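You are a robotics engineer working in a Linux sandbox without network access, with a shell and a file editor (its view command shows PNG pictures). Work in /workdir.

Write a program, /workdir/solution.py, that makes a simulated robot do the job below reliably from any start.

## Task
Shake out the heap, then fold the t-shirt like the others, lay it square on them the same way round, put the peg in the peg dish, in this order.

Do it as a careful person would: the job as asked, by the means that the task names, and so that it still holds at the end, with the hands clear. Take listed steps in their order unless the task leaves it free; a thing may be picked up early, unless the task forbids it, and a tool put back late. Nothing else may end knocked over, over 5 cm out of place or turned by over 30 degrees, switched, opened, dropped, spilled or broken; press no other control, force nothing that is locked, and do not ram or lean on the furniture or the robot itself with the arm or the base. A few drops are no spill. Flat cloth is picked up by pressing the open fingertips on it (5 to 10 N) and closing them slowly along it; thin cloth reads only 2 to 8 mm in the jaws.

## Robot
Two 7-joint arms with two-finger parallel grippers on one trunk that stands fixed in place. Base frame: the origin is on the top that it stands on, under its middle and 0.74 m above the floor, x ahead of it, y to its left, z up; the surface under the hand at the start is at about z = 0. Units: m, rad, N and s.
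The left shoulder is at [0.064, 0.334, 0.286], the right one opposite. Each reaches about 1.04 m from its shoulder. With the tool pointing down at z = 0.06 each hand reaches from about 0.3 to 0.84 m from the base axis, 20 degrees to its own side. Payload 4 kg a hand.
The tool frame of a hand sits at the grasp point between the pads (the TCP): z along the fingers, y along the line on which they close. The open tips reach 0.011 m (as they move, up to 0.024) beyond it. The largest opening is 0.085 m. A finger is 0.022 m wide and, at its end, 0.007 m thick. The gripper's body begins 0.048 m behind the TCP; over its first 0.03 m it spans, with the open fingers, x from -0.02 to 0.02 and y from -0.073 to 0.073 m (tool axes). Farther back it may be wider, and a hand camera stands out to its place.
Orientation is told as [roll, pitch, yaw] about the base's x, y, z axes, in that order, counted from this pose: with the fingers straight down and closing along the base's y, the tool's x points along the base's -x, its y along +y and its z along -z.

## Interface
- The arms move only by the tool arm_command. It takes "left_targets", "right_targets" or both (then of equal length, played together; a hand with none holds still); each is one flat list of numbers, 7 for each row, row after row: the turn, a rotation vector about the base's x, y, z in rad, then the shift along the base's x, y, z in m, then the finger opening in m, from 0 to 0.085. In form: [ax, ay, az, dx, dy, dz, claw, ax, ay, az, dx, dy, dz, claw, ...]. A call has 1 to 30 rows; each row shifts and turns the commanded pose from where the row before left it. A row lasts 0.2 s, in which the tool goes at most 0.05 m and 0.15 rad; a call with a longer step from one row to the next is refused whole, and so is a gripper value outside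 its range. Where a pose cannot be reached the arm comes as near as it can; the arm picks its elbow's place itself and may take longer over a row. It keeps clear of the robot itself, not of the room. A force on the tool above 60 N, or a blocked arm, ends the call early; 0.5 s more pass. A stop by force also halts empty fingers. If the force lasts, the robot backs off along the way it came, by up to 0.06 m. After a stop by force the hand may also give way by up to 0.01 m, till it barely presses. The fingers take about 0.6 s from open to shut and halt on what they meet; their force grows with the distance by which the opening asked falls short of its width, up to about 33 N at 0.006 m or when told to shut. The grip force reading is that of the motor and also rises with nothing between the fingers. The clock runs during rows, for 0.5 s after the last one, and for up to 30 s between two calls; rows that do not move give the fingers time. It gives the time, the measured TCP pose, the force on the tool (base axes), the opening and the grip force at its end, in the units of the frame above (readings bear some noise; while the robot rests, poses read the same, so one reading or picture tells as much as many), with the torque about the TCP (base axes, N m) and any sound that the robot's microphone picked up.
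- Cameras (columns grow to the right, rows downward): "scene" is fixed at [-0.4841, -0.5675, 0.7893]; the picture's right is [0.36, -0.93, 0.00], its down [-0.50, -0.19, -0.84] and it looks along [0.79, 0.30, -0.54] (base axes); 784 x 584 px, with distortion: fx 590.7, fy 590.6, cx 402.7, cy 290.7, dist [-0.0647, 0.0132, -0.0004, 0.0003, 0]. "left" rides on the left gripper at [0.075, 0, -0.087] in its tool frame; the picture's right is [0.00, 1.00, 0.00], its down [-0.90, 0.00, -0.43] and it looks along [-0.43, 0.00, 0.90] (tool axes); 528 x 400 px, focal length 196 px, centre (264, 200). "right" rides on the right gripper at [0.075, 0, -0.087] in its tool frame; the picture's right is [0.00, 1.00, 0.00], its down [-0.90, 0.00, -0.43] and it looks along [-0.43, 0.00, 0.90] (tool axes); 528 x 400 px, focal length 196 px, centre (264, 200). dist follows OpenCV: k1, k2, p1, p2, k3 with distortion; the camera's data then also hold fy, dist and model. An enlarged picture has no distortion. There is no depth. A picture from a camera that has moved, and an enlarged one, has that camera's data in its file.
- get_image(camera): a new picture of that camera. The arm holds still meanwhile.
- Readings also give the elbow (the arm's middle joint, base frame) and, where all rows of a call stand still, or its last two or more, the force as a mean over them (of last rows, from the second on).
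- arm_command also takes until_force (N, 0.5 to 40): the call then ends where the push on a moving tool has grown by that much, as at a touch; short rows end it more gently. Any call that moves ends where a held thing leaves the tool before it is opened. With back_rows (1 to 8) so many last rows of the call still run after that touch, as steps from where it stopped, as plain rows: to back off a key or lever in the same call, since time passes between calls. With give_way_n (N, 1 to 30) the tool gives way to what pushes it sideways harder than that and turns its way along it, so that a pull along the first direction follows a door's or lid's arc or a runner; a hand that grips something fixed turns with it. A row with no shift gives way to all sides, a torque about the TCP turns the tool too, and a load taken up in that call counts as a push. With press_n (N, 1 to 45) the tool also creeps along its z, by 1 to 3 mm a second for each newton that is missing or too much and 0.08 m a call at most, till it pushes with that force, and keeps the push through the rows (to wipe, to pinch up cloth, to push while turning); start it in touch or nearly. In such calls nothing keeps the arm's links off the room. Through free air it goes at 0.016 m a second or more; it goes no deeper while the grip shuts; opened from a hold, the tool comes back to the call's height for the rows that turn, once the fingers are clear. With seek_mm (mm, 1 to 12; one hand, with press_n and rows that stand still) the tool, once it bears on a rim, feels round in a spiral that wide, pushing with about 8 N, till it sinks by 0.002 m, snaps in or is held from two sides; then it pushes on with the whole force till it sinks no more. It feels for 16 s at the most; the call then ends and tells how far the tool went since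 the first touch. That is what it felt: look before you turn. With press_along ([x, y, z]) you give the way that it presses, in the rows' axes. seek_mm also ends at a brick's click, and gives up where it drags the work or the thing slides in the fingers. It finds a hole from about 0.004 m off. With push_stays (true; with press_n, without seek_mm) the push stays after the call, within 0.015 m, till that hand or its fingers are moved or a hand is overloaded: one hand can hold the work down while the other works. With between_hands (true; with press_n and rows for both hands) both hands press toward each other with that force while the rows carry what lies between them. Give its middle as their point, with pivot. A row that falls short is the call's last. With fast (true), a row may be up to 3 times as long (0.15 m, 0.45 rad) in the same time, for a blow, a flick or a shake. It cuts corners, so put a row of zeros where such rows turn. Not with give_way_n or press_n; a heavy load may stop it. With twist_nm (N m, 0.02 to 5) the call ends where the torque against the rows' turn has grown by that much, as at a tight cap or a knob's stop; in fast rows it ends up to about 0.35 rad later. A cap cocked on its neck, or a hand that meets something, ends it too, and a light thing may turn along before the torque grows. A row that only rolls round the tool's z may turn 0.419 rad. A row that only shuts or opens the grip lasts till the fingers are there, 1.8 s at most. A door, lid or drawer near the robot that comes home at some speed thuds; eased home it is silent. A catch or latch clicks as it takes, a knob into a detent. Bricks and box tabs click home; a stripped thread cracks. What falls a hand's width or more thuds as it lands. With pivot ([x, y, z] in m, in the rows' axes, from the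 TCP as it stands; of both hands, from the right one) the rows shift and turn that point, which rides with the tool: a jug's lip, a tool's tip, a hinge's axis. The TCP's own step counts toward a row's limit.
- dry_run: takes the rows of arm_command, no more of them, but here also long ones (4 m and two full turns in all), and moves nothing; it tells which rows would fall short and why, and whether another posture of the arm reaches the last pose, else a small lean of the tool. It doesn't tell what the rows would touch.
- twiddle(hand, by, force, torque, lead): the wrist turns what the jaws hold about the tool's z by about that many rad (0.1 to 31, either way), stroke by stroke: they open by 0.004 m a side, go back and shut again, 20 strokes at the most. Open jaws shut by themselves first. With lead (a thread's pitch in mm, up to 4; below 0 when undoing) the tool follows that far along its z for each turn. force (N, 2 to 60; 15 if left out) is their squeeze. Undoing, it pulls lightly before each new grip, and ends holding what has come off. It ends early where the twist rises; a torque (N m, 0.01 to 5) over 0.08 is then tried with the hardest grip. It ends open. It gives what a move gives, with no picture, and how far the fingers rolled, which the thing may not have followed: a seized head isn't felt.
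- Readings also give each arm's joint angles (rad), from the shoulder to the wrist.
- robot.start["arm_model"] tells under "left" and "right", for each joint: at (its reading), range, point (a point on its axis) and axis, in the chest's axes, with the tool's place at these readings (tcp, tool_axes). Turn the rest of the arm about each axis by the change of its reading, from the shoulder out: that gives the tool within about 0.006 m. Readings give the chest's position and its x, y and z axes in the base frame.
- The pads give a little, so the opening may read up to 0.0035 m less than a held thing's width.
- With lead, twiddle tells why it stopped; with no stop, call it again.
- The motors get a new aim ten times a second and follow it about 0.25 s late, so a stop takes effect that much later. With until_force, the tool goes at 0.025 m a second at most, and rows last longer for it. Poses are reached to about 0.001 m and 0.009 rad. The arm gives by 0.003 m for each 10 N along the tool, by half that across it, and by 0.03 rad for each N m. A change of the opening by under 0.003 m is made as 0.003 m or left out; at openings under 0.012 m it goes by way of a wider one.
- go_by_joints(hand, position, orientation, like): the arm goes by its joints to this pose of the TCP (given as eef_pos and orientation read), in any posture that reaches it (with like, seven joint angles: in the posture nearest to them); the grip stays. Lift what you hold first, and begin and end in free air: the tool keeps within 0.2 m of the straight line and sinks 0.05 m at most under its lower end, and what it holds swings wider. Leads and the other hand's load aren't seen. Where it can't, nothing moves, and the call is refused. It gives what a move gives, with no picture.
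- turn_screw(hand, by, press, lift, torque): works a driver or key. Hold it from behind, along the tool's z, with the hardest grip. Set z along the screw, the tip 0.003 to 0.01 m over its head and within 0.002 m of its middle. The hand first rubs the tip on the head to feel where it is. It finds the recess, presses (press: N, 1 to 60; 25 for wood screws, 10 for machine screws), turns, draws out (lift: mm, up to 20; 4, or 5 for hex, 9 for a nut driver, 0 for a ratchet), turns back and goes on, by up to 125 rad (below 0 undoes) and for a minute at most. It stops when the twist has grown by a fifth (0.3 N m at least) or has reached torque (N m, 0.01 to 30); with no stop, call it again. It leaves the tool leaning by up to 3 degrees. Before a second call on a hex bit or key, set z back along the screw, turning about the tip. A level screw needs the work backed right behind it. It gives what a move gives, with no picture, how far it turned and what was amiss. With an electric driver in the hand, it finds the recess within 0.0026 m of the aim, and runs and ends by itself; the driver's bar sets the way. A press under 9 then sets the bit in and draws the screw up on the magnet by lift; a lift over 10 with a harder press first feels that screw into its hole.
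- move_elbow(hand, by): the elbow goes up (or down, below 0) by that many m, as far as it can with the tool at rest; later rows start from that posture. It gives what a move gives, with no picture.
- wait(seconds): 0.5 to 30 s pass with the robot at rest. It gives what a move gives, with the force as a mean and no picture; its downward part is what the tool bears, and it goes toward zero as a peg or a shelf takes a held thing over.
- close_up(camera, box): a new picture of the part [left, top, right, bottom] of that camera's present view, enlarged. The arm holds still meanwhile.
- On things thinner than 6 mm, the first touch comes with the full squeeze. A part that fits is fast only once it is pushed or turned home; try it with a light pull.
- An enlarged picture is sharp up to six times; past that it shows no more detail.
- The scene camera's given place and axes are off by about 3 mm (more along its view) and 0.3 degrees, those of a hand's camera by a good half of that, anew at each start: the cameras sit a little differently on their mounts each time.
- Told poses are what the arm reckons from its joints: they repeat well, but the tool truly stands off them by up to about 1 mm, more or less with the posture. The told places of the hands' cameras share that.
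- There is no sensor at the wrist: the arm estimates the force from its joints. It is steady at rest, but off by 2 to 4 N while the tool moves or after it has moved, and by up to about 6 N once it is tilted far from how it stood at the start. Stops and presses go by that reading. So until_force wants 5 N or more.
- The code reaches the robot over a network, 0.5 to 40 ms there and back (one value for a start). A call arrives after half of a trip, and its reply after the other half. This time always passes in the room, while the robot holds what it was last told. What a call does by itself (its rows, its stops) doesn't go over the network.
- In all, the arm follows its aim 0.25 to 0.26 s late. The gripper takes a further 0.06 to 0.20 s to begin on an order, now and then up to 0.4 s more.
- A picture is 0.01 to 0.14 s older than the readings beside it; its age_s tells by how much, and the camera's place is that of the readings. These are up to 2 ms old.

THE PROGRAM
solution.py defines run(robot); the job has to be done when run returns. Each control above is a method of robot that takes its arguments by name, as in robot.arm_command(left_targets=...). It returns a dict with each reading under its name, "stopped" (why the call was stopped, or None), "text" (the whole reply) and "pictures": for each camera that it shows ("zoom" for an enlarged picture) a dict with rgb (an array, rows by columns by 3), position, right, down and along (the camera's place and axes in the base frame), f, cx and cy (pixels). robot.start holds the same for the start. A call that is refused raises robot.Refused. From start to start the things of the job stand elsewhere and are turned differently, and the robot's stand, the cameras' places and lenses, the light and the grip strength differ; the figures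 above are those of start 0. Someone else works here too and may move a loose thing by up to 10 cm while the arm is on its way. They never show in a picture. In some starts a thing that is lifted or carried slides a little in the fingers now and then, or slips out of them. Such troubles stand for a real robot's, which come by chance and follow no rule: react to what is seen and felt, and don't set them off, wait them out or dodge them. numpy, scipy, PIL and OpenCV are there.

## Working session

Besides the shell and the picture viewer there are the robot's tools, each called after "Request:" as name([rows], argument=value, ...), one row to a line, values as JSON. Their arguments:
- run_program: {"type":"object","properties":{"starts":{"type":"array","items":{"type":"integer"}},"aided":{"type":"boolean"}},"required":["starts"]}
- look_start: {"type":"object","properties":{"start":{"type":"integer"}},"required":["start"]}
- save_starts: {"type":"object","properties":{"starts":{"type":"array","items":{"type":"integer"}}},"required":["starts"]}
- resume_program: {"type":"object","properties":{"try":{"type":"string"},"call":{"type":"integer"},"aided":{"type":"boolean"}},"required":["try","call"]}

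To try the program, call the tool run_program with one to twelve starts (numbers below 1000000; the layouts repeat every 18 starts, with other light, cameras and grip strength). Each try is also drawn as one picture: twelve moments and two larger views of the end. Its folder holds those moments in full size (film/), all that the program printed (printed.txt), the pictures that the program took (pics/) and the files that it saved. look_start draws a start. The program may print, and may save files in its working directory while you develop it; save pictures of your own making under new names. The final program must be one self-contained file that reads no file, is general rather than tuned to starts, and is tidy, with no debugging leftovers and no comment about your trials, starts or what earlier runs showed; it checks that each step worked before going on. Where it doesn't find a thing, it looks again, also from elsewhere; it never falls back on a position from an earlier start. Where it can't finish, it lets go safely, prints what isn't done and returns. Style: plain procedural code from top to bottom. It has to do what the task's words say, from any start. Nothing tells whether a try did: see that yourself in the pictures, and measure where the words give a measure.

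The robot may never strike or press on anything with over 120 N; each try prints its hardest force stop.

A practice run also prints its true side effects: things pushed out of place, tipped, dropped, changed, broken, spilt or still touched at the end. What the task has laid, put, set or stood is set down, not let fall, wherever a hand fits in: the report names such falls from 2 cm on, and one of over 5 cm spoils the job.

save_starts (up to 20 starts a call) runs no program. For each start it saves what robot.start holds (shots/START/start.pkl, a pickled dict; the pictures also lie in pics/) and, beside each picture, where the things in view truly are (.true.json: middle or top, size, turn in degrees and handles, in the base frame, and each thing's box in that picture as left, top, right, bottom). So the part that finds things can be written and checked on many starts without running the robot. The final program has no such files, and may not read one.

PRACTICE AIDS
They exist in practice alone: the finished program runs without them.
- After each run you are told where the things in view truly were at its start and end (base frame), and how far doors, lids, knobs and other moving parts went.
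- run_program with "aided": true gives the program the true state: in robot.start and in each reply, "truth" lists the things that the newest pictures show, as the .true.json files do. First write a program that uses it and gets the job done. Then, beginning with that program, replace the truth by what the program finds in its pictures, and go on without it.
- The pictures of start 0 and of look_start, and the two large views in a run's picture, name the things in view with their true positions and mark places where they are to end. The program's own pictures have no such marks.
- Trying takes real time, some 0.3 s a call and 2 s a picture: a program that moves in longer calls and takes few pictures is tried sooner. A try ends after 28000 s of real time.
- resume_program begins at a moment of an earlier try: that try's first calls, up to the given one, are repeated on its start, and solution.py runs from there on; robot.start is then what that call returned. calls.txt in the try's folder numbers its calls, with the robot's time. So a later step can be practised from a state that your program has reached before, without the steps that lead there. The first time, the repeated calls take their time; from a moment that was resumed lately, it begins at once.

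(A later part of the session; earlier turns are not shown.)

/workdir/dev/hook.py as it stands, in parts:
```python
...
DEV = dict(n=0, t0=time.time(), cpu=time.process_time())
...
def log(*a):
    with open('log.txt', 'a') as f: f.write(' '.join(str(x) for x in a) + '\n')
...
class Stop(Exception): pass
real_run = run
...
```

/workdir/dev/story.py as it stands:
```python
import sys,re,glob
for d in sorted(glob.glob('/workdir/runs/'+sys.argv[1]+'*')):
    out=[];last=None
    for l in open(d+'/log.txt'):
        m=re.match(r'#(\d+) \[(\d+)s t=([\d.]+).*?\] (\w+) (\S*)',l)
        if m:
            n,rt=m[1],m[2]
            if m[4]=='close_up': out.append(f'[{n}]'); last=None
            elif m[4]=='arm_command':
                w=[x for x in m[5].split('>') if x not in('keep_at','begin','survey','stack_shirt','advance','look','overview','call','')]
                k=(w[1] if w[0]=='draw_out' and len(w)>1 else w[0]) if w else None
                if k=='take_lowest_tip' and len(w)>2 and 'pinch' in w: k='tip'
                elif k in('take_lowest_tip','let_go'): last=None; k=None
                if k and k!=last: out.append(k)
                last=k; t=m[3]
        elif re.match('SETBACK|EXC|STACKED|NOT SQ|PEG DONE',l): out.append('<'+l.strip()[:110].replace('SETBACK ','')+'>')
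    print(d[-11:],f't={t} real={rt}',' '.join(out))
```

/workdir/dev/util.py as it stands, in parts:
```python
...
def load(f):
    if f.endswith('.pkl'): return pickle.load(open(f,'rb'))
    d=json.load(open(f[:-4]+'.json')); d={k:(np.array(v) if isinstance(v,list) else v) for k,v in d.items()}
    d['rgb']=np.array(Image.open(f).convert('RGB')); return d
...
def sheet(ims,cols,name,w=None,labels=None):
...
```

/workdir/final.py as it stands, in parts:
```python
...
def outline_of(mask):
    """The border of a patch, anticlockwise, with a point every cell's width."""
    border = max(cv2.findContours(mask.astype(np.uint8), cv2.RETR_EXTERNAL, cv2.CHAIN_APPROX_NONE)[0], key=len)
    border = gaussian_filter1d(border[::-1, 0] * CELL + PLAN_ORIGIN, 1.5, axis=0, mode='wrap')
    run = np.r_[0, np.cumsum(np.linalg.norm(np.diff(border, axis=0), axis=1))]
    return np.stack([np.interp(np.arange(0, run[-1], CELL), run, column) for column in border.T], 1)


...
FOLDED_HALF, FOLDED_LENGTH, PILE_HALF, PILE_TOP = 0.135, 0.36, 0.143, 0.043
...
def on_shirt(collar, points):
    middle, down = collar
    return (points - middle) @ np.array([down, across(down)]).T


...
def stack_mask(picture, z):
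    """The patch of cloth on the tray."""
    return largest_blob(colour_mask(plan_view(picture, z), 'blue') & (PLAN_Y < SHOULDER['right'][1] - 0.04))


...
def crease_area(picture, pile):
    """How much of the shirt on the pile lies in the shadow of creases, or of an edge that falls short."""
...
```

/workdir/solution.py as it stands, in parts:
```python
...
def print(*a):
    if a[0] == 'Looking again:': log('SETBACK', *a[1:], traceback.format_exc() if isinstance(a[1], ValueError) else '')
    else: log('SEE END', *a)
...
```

```bash
cd /workdir; for d in runs/040_*; do echo == $d; grep -E "SURVEY|SETBACK|EXC|!!|^     r " $d/log.txt | sed -e 's/F=.* f=[0-9.]*//' | cut -c1-130; done; python dev/story.py 038 2>/dev/null | cut -c1-420 | head -40
```

```text
== runs/040_start160
     r [ 0.14 -0.6   0.42] o=[ 0. -0.]  q=[ 0.34 -0.42  1.06  1.6   0.36  1.74  0.75]
     r [ 0.021 -0.655  0.42 ] o=[0.08 0.02]  q=[ 0.3  -0.62  1.18  1.47  0.52  1.85  0.97]
SURVEY True [0.64  0.425] [ 0.281 -0.476]
     r [ 0.329 -0.156  0.501] o=[0.13 0.03]  q=[ 0.1  -0.03 -0.49  1.27  0.04  1.77 -0.57]
     r [ 0.3   -0.601  0.4  ] o=[ 0. -0.]  q=[-0.51  0.11  0.39  1.45 -0.04  1.59  0.16]
     r [ 0.33  -0.156  0.5  ] o=[0.14 0.01]  q=[ 0.19 -0.02 -0.42  1.27  0.06  1.78 -0.6 ]
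== runs/040_start303
     r [ 0.14 -0.6   0.42] o=[0. 0.]  q=[ 0.35 -0.42  1.07  1.6   0.37  1.74  0.74]
     r [ 0.117 -0.603  0.42 ] o=[0.07 0.01]  q=[ 0.29 -0.5   1.04  1.6   0.38  1.75  0.76]
SURVEY True [0.736 0.477] [ 0.361 -0.434]
     r [ 0.33  -0.103  0.502] o=[0.14 0.02]  q=[ 0.42  0.06 -0.38  1.19  0.11  1.78 -0.75]
== runs/040_start308
     r [ 0.14 -0.6   0.42] o=[-0. -0.]  q=[ 0.35 -0.42  1.06  1.6   0.37  1.74  0.74]
     r [ 0.12  -0.602  0.42 ] o=[0.08 0.02]  q=[ 0.3  -0.5   1.04  1.6   0.37  1.75  0.76]
SURVEY True [0.74  0.477] [ 0.385 -0.448]
     r [ 0.329 -0.103  0.499] o=[0.13 0.02]  q=[ 0.42  0.06 -0.38  1.19  0.11  1.79 -0.76]
     r [ 0.3 -0.6  0.4] o=[0. 0.]  q=[-0.45  0.11  0.46  1.45 -0.05  1.59  0.17]
     r [ 0.331 -0.103  0.5  ] o=[0.14 0.02]  q=[ 0.37  0.06 -0.43  1.19  0.12  1.78 -0.77]
== runs/040_start314
     r [ 0.14 -0.6   0.42] o=[ 0. -0.]  q=[ 0.36 -0.42  1.06  1.6   0.37  1.74  0.73]
     r [ 0.122 -0.555  0.42 ] o=[0.06 0.02]  q=[ 0.19 -0.52  0.84  1.68  0.34  1.77  0.66]
SURVEY True [0.742 0.525] [ 0.379 -0.394]
     r [ 0.33  -0.055  0.5  ] o=[0.13 0.03]  q=[ 0.44  0.17 -0.55  1.09  0.19  1.81 -0.91]
     r [ 0.3 -0.6  0.4] o=[0. 0.]  q=[-0.46  0.11  0.45  1.46 -0.04  1.59  0.16]
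     r [ 0.33  -0.055  0.499] o=[0.13 0.02]  q=[ 0.49  0.16 -0.48  1.09  0.18  1.82 -0.91]
== runs/040_start315
     r [ 0.14 -0.6   0.42] o=[ 0.01 -0.  ]  q=[ 0.36 -0.43  1.06  1.6   0.37  1.75  0.74]
     r [ 0.024 -0.651  0.419] o=[0.08 0.02]  q=[ 0.3  -0.63  1.16  1.48  0.52  1.85  0.95]
SURVEY True [0.644 0.429] [ 0.279 -0.484]
     r [ 0.33  -0.15   0.499] o=[0.12 0.03]  q=[ 0.12 -0.01 -0.5   1.26  0.04  1.78 -0.6 ]
== runs/040_start319
     r [ 0.14  -0.599  0.42 ] o=[-0.  0.]  q=[ 0.36 -0.42  1.07  1.59  0.37  1.75  0.74]
     r [ 0.125 -0.595  0.419] o=[0.07 0.01]  q=[ 0.29 -0.49  1.01  1.62  0.36  1.74  0.74]
SURVEY True [0.746 0.485] [ 0.375 -0.428]
     r [ 0.331 -0.095  0.5  ] o=[0.13 0.02]  q=[ 0.43  0.08 -0.39  1.17  0.12  1.79 -0.78]
38_start145 t=245.3 real=2448 view_tray [6] take_heap tip tip lay_out [26] open_diagonal [34] lay_open [42] lay_open [50] lay_open [58] fold_sides [67] fold_in_half [74] view_tray [79] lift_folded lay_on_pile square_on_pile [91] put_peg_away
38_start147 t=226.3 real=2365 view_tray [6] take_heap tip tip lay_out [26] hang_again [39] open_diagonal [47] lay_open [55] fold_sides [64] fold_in_half [71] view_tray [76] lift_folded lay_on_pile square_on_pile [87] put_peg_away
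38_start152 t=300.3 real=3115 view_tray [6] take_heap tip tip tip lay_out [32] hang_again [45] open_diagonal [53] lay_open [61] lay_open [69] fold_sides [78] fold_in_half [85] view_tray [90] lift_folded lay_on_pile square_on_pile [102] put_peg_away
38_start154 t=580.9 real=5924 view_tray [7] take_heap tip tip lay_out [28] hang_again [41] hang_again [55] open_diagonal [64] fold_sides [73] fold_in_half [80] view_tray [85] lift_folded lay_on_pile square_on_pile [97] <NOT SQUARE> take_off_pile [121] hang_again [136] hang_again [150] open_diagonal [159] lay_open [168] lay_open [177] fold_sides [186] fold_in_half [193] view_tray [198] lift_folded lay_on_pile square_o
38_start157 t=603.1 real=6411 view_tray [6] take_heap tip tip lay_out [26] hang_again [39] open_diagonal [53] open_diagonal [61] lay_open [69] lay_open [77] fold_sides [86] fold_in_half [93] view_tray [98] lift_folded lay_on_pile square_on_pile [110] <NOT SQUARE> take_off_pile [132] hang_again [145] hang_again [158] hang_again [177] open_diagonal [185] lay_open [193] fold_sides [202] fold_in_half [209] view_tray [214
38_start160 t=36.9 real=80 view_tray <a hand fell short> view_tray <a hand fell short> view_tray <stopped in row 5 (right hand): the arm was blocked (upper arm on something outside); the commanded pos> view_tray <a hand fell short> <stopped in row 2 (right hand): the arm was blocked (upper arm on something outside); the commanded pos> <stopped in row 2 (right hand): the arm was blocked (upper arm on something outside
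```

```bash
cd /workdir; cp -r src src_v11; cp final.py final_v11.py; cat > dev/main8.py <<'EOF'
def play(paths, inner=play):
    if time.time() - DEV['t0'] > CUTOFF: raise Stop('NOT SQ WALL CLOCK')
    inner(paths)
def square_on_pile(pile, pile_length, logo, inner=square_on_pile):
    verdict = inner(pile, pile_length, logo)
    log('PILE', pile, pile_length); log('SEE placed', verdict, logo); pickle.dump((pile, pile_length, logo, verdict), open(f"v{DEV['n']:03d}.v", 'wb'))
    return verdict
def main(robot):
    try: real_run(robot)
    except Stop as e: log(str(e))
EOF
cat final.py dev/hook.py dev/main8.py > solution.py; echo "CUTOFF = 7350" >> solution.py; python -c "import ast;ast.parse(open('/workdir/solution.py').read())"
```

```text
(no output)
```

Request:
run_program(starts=[167,168,171,173,178], aided=false)

```text
start 167: the program ran to its end; ended at 214 s after 86 calls; force stops 0; side effects: none; picture: runs/041_start167/film.png
truly, at the start (base frame, m): blue work t-shirt middle [0.169, -0.085, 0.041], its own corners (two of the hem, then the upper outer ends) [[0.074, -0.097, 0.009], [0.177, -0.063, 0.001], [0.082, -0.192, 0.008], [0.095, -0.021, 0.001]], the middle of its top edge [0.274, -0.119, 0.004], 12% lying open; peg middle [0.449, -0.557, 0.009], turned -61.0 degrees; peg dish top [0.498, -0.689, 0.004], turned -61.0 degrees; peg dish middle [0.498, -0.689, 0.015], turned -61.0 degrees; folded work t-shirt middle [0.175, -0.601, 0.033], turned -86.0 degrees; folded work t-shirt middle [0.188, -0.593, 0.013], turned -88.0 degrees; shirt tray middle [0.18, -0.598, 0.013], turned -87.0 degrees
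truly, at the end (base frame, m): blue work t-shirt middle [0.143, -0.613, 0.059], its own corners (two of the hem, then the upper outer ends) [[0.262, -0.567, 0.048], [0.262, -0.657, 0.045], [0.178, -0.576, 0.05], [0.121, -0.583, 0.048]], the middle of its top edge [0.319, -0.602, 0.045], 28% lying open; peg middle [0.498, -0.689, 0.013], turned -150.0 degrees; peg dish top [0.498, -0.689, 0.004], turned -61.0 degrees; peg dish middle [0.498, -0.689, 0.015], turned -61.0 degrees; laundry tote middle [0.521, 0.405, 0.423], turned -93.0 degrees; folded work t-shirt middle [0.171, -0.603, 0.033], turned -86.0 degrees

start 168: the program ran to its end; ended at 258 s after 101 calls; force stops 0; side effects: none; picture: runs/041_start168/film.png
truly, at the start (base frame, m): blue work t-shirt middle [0.181, -0.065, 0.041], its own corners (two of the hem, then the upper outer ends) [[0.276, -0.053, 0.009], [0.173, -0.087, 0.001], [0.268, 0.042, 0.008], [0.256, -0.129, 0.001]], the middle of its top edge [0.076, -0.031, 0.004], 12% lying open; peg middle [0.458, -0.476, 0.009], turned 65.0 degrees; peg dish top [0.519, -0.608, 0.004], turned -118.0 degrees; peg dish middle [0.519, -0.608, 0.015], turned -118.0 degrees; folded work t-shirt middle [0.167, -0.575, 0.033], turned -92.0 degrees; folded work t-shirt middle [0.182, -0.576, 0.013], turned -94.0 degrees; shirt tray middle [0.173, -0.574, 0.013], turned -93.0 degrees
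truly, at the end (base frame, m): blue work t-shirt middle [0.142, -0.582, 0.057], its own corners (two of the hem, then the upper outer ends) [[0.256, -0.543, 0.045], [0.265, -0.616, 0.045], [0.167, -0.518, 0.052], [0.156, -0.598, 0.063]], the middle of its top edge [0.304, -0.577, 0.045], 27% lying open; peg middle [0.518, -0.608, 0.013], turned -27.0 degrees; peg dish top [0.519, -0.608, 0.004], turned -118.0 degrees; folded work t-shirt middle [0.167, -0.575, 0.033], turned -92.0 degrees; peg dish middle [0.519, -0.608, 0.015], turned -118.0 degrees

start 171: the program ran to its end; ended at 710 s after 254 calls; force stops 0; side effects: work shirt is still touched; picture: runs/041_start171/film.png
truly, at the start (base frame, m): blue work t-shirt middle [0.081, -0.165, 0.041], its own corners (two of the hem, then the upper outer ends) [[0.176, -0.153, 0.009], [0.073, -0.187, 0.001], [0.168, -0.058, 0.008], [0.156, -0.229, 0.001]], the middle of its top edge [-0.024, -0.131, 0.004], 12% lying open; peg middle [0.39, -0.601, 0.009], turned -71.0 degrees; peg dish top [0.388, -0.71, 0.004], turned -15.0 degrees; peg dish middle [0.388, -0.71, 0.015], turned -15.0 degrees; laundry tote middle [0.403, 0.364, 0.423], turned -90.0 degrees
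truly, at the end (base frame, m): blue work t-shirt middle [0.407, -0.097, 0.011], its own corners (two of the hem, then the upper outer ends) [[0.511, 0.191, 0.005], [0.188, -0.062, 0.009], [0.561, -0.44, 0.001], [0.246, 0.079, 0.001]], the middle of its top edge [0.255, -0.263, 0.002], 45% lying open; peg middle [0.39, -0.601, 0.009], turned -71.0 degrees; peg dish top [0.388, -0.71, 0.004], turned -15.0 degrees; laundry tote middle [0.412, 0.366, 0.423], turned -87.0 degrees

start 173: the program ran to its end; ended at 366 s after 143 calls; force stops 0; side effects: none; picture: runs/041_start173/film.png
truly, at the start (base frame, m): blue work t-shirt middle [0.169, -0.135, 0.041], its own corners (two of the hem, then the upper outer ends) [[0.074, -0.147, 0.009], [0.177, -0.113, 0.001], [0.082, -0.242, 0.008], [0.095, -0.071, 0.001]], the middle of its top edge [0.275, -0.169, 0.004], 12% lying open; peg middle [0.468, -0.577, 0.009], turned 11.0 degrees; peg dish top [0.522, -0.739, 0.004], turned -97.0 degrees; laundry tote middle [0.506, 0.349, 0.423], turned -89.0 degrees; folded work t-shirt middle [0.18, -0.652, 0.033], turned -89.0 degrees; folded work t-shirt middle [0.195, -0.649, 0.013], turned -91.0 degrees; shirt tray middle [0.185, -0.65, 0.013], turned -90.0 degrees; peg dish middle [0.522, -0.739, 0.015], turned -97.0 degrees
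truly, at the end (base frame, m): blue work t-shirt middle [0.161, -0.659, 0.057], its own corners (two of the hem, then the upper outer ends) [[0.284, -0.602, 0.045], [0.299, -0.712, 0.049], [0.193, -0.613, 0.055], [0.204, -0.695, 0.062]], the middle of its top edge [0.34, -0.643, 0.045], 28% lying open; peg middle [0.522, -0.742, 0.013], turned -7.0 degrees; peg dish top [0.522, -0.739, 0.004], turned -97.0 degrees; laundry tote middle [0.506, 0.349, 0.423], turned -89.0 degrees; folded work t-shirt middle [0.183, -0.647, 0.033], turned -88.0 degrees; peg dish middle [0.522, -0.739, 0.015], turned -97.0 degrees

start 178: the program ran to its end; ended at 477 s after 170 calls; force stops 0; side effects: none; picture: runs/041_start178/film.png
truly, at the start (base frame, m): blue work t-shirt middle [0.081, -0.165, 0.041], its own corners (two of the hem, then the upper outer ends) [[0.176, -0.153, 0.009], [0.073, -0.187, 0.001], [0.168, -0.058, 0.008], [0.156, -0.229, 0.001]], the middle of its top edge [-0.025, -0.131, 0.004], 12% lying open; peg middle [0.36, -0.555, 0.009], turned -79.0 degrees; peg dish top [0.409, -0.684, 0.004], turned -151.0 degrees; laundry tote middle [0.405, 0.355, 0.423], turned -92.0 degrees; peg dish middle [0.409, -0.684, 0.015], turned -151.0 degrees
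truly, at the end (base frame, m): blue work t-shirt middle [0.054, -0.661, 0.058], its own corners (two of the hem, then the upper outer ends) [[0.14, -0.59, 0.045], [0.186, -0.694, 0.049], [0.125, -0.677, 0.059], [0.064, -0.679, 0.055]], the middle of its top edge [0.236, -0.648, 0.045], 28% lying open; peg middle [0.412, -0.686, 0.013], turned -61.0 degrees; peg dish top [0.409, -0.684, 0.004], turned -151.0 degrees; laundry tote middle [0.419, 0.362, 0.423], turned -89.0 degrees; peg dish middle [0.409, -0.684, 0.015], turned -151.0 degrees; folded work t-shirt middle [0.072, -0.651, 0.033], turned -85.0 degrees
```

```bash
cd /workdir; cmp final.py final_v11.py && cmp -n $(stat -c%s final.py) final.py solution.py && cp final.py solution.py && python -c "import solution; print('clean file in place', callable(solution.run))"; grep -cE "log\(|open\(['\"]|truth|pickle" solution.py; for s in 167 168 171 173 178; do echo == $s; grep -E "SETBACK|placed|NOT SQ|END|EXC|!!" runs/041_start$s/log.txt | cut -c1-150 | head -14; done; timeout 20 python dev/story.py 041 | grep 171 | cut -c1-900; timeout 60 python - <<'EOF'
exec(open('/workdir/dev/ev.py').read())
ims=[];nm=[]
for s in (167,168,171,173,178):
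    for f in sorted(glob.glob(f'/workdir/runs/041_start{s}/v*.v')):
        pile,pl,logo,ok=pickle.load(open(f,'rb')); n=int(f[-5:-2])
        ps=sorted(p for p in glob.glob(f'/workdir/runs/041_start{s}/p*.pkl') if n-1<=int(p.split('/')[-1][1:4])<=n)
        P=[pickle.load(open(p,'rb')) for p in ps]; d,w=on_shirt(pile,outline_of(stack_mask(P[0],PILE_TOP+0.01))).T
        sys.stdout.write(f'{s} {n} {ok} {np.round([d.min(),d.max()-pl,w.min(),w.max()],3)} {crease_area(P[-1],pile):.5f}\n')
        ims.append(P[-1]['rgb']); nm.append(f'{s} {n} {ok}')
sheet(ims,3,'/workdir/v/a.png',560,nm)
EOF
```

```text
clean file in place True
2
== 167
SEE placed True [0.189 0.079]
SEE END The shirt lies folded on the pile and the peg is in its dish.
== 168
SEE placed True [0.189 0.089]
SEE END The shirt lies folded on the pile and the peg is in its dish.
== 171
SEE placed False [0.193 0.089]
SETBACK the arms would meet 
SETBACK the arms would meet 
SETBACK the arms would meet 
SETBACK the left arm has no clear way 
NOT SQ WALL CLOCK
== 173
SEE placed True [0.191 0.077]
SEE END The shirt lies folded on the pile and the peg is in its dish.
== 178
     !! the left forearm leant on something, up to 26 N 
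     !! stops so far 1
     !! stopped in row 11 (left hand) the arm was blocked; the commanded pose is now the measured one
SETBACK stopped in row 11 (left hand): the arm was blocked; the commanded pose is now the measured one 
     !! stops so far 1
     !! stops so far 1
     !! stops so far 1
     !! stops so far 1
     !! stops so far 1
     !! stops so far 1
     !! stops so far 1
     !! stops so far 1
     !! stops so far 1
     !! stops so far 1
41_start171 t=710.1 real=7359 view_tray [7] take_heap tip tip lay_out [28] hang_again [42] open_diagonal [51] hang_again [65] open_diagonal [74] fold_sides [83] fold_in_half [90] view_tray [95] lift_folded lay_on_pile square_on_pile [107] take_off_pile [130] hang_again [143] hang_again [157] hang_again [171] hang_again [185] <the arms would meet> [188] <the arms would meet> [191] <the arms would meet> [194] <the left arm has no clear way> [197] hang_again [211] hang_again [225] hang_again [239] hang_again [253] hang_again <NOT SQ WALL CLOCK>
167 76 True [ 0.004  0.004 -0.138  0.153] 0.00071
168 91 True [ 0.005  0.003 -0.141  0.16 ] 0.00010
171 107 False [-0.022 -0.01  -0.156  0.143] 0.00019
173 133 True [-0.005  0.001 -0.146  0.151] 0.00045
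178 160 True [-0.003  0.002 -0.146  0.149] 0.00094
```

View /workdir/v/a.png

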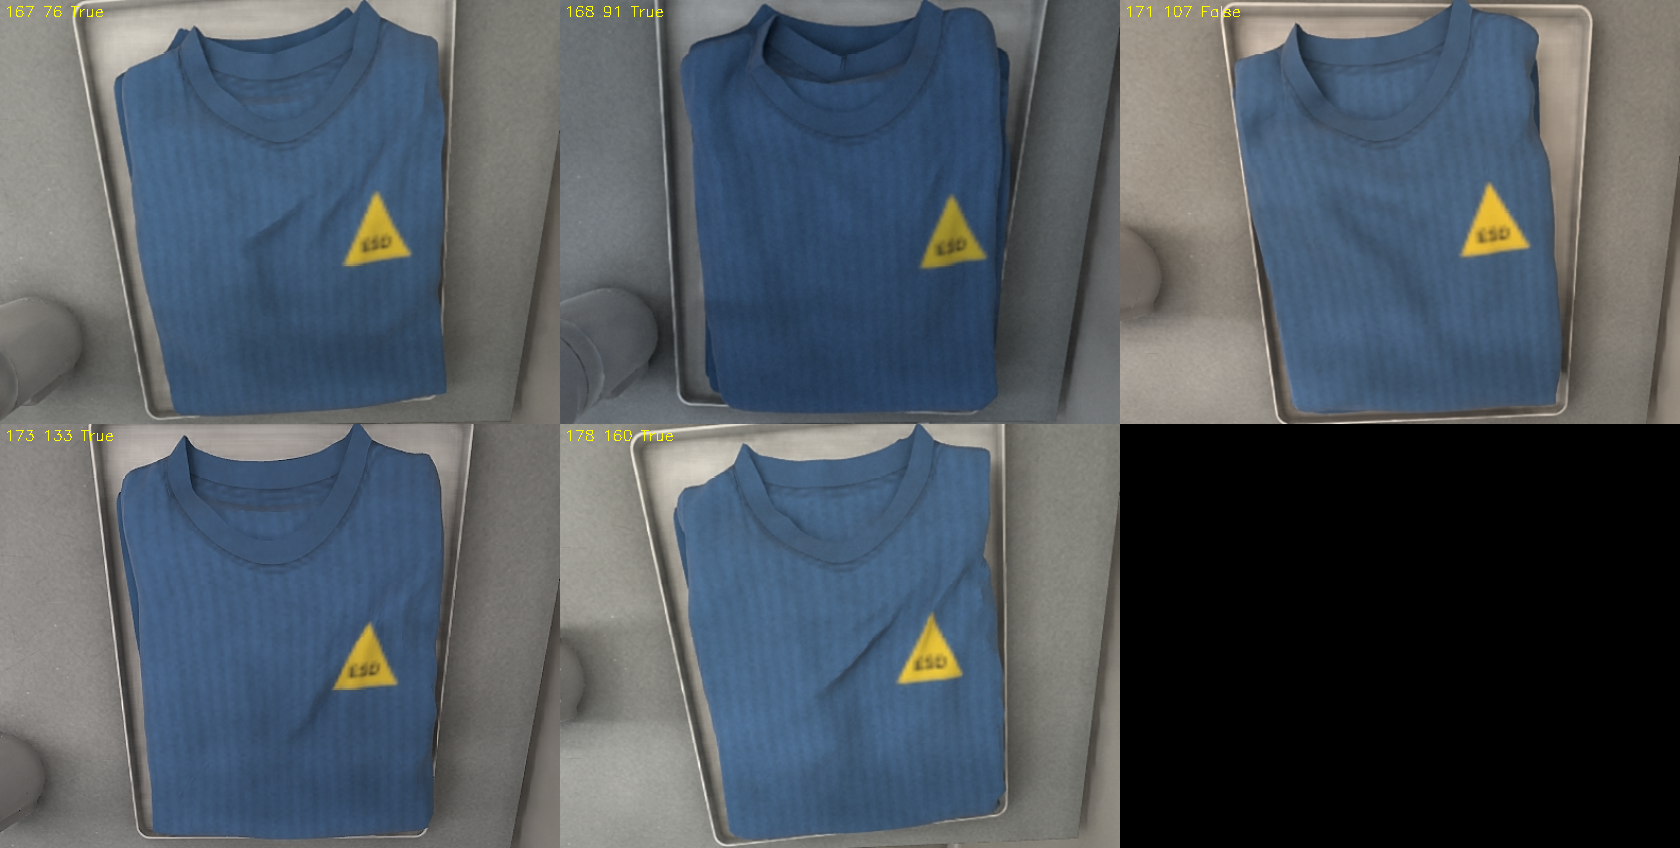

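```bash
cd /workdir; grep -nE "log\(|open\(['\"]|truth|pickle" solution.py | cut -c1-110; tail -3 solution.py; grep -hE "SETBACK|leant" runs/041_start178/log.txt | cut -c1-120; grep -B3 "leant" runs/041_start178/log.txt | grep "^#" | cut -c1-130; grep -hE "!!" runs/041_start{167,168,171,173}/log.txt runs/038_start{147,152,154,157}/log.txt | cut -c1-100 | sort | uniq -c | head; grep -h "hardest press" runs/041_start178/log.txt | tail -1
```

```text
498:    levels = np.log(cv2.remap(blue, pixels[..., 0], pixels[..., 1], cv2.INTER_LINEAR) + 1)
638:    wide, fine = (cv2.GaussianBlur(np.log(rgb[..., 2] + 1) * plain, (0, 0), blur) / (cv2.GaussianBlur(plai
            print('Not done:', undone)
            return
    print('The shirt lies folded on the pile and the peg is in its dish.')
     !! the left forearm leant on something, up to 26 N 
SETBACK stopped in row 11 (left hand): the arm was blocked; the commanded pose is now the measured one 
#71 [2286s t=0.0 cpu=0.02] close_up keep_at>stack_shirt>advance>look>enlarge
#72 [2299s t=226.1 cpu=0.11] arm_command keep_at>stack_shirt>advance>hang_again>pinch rows=13 stop=stopped in row 11 (left hand): 
```

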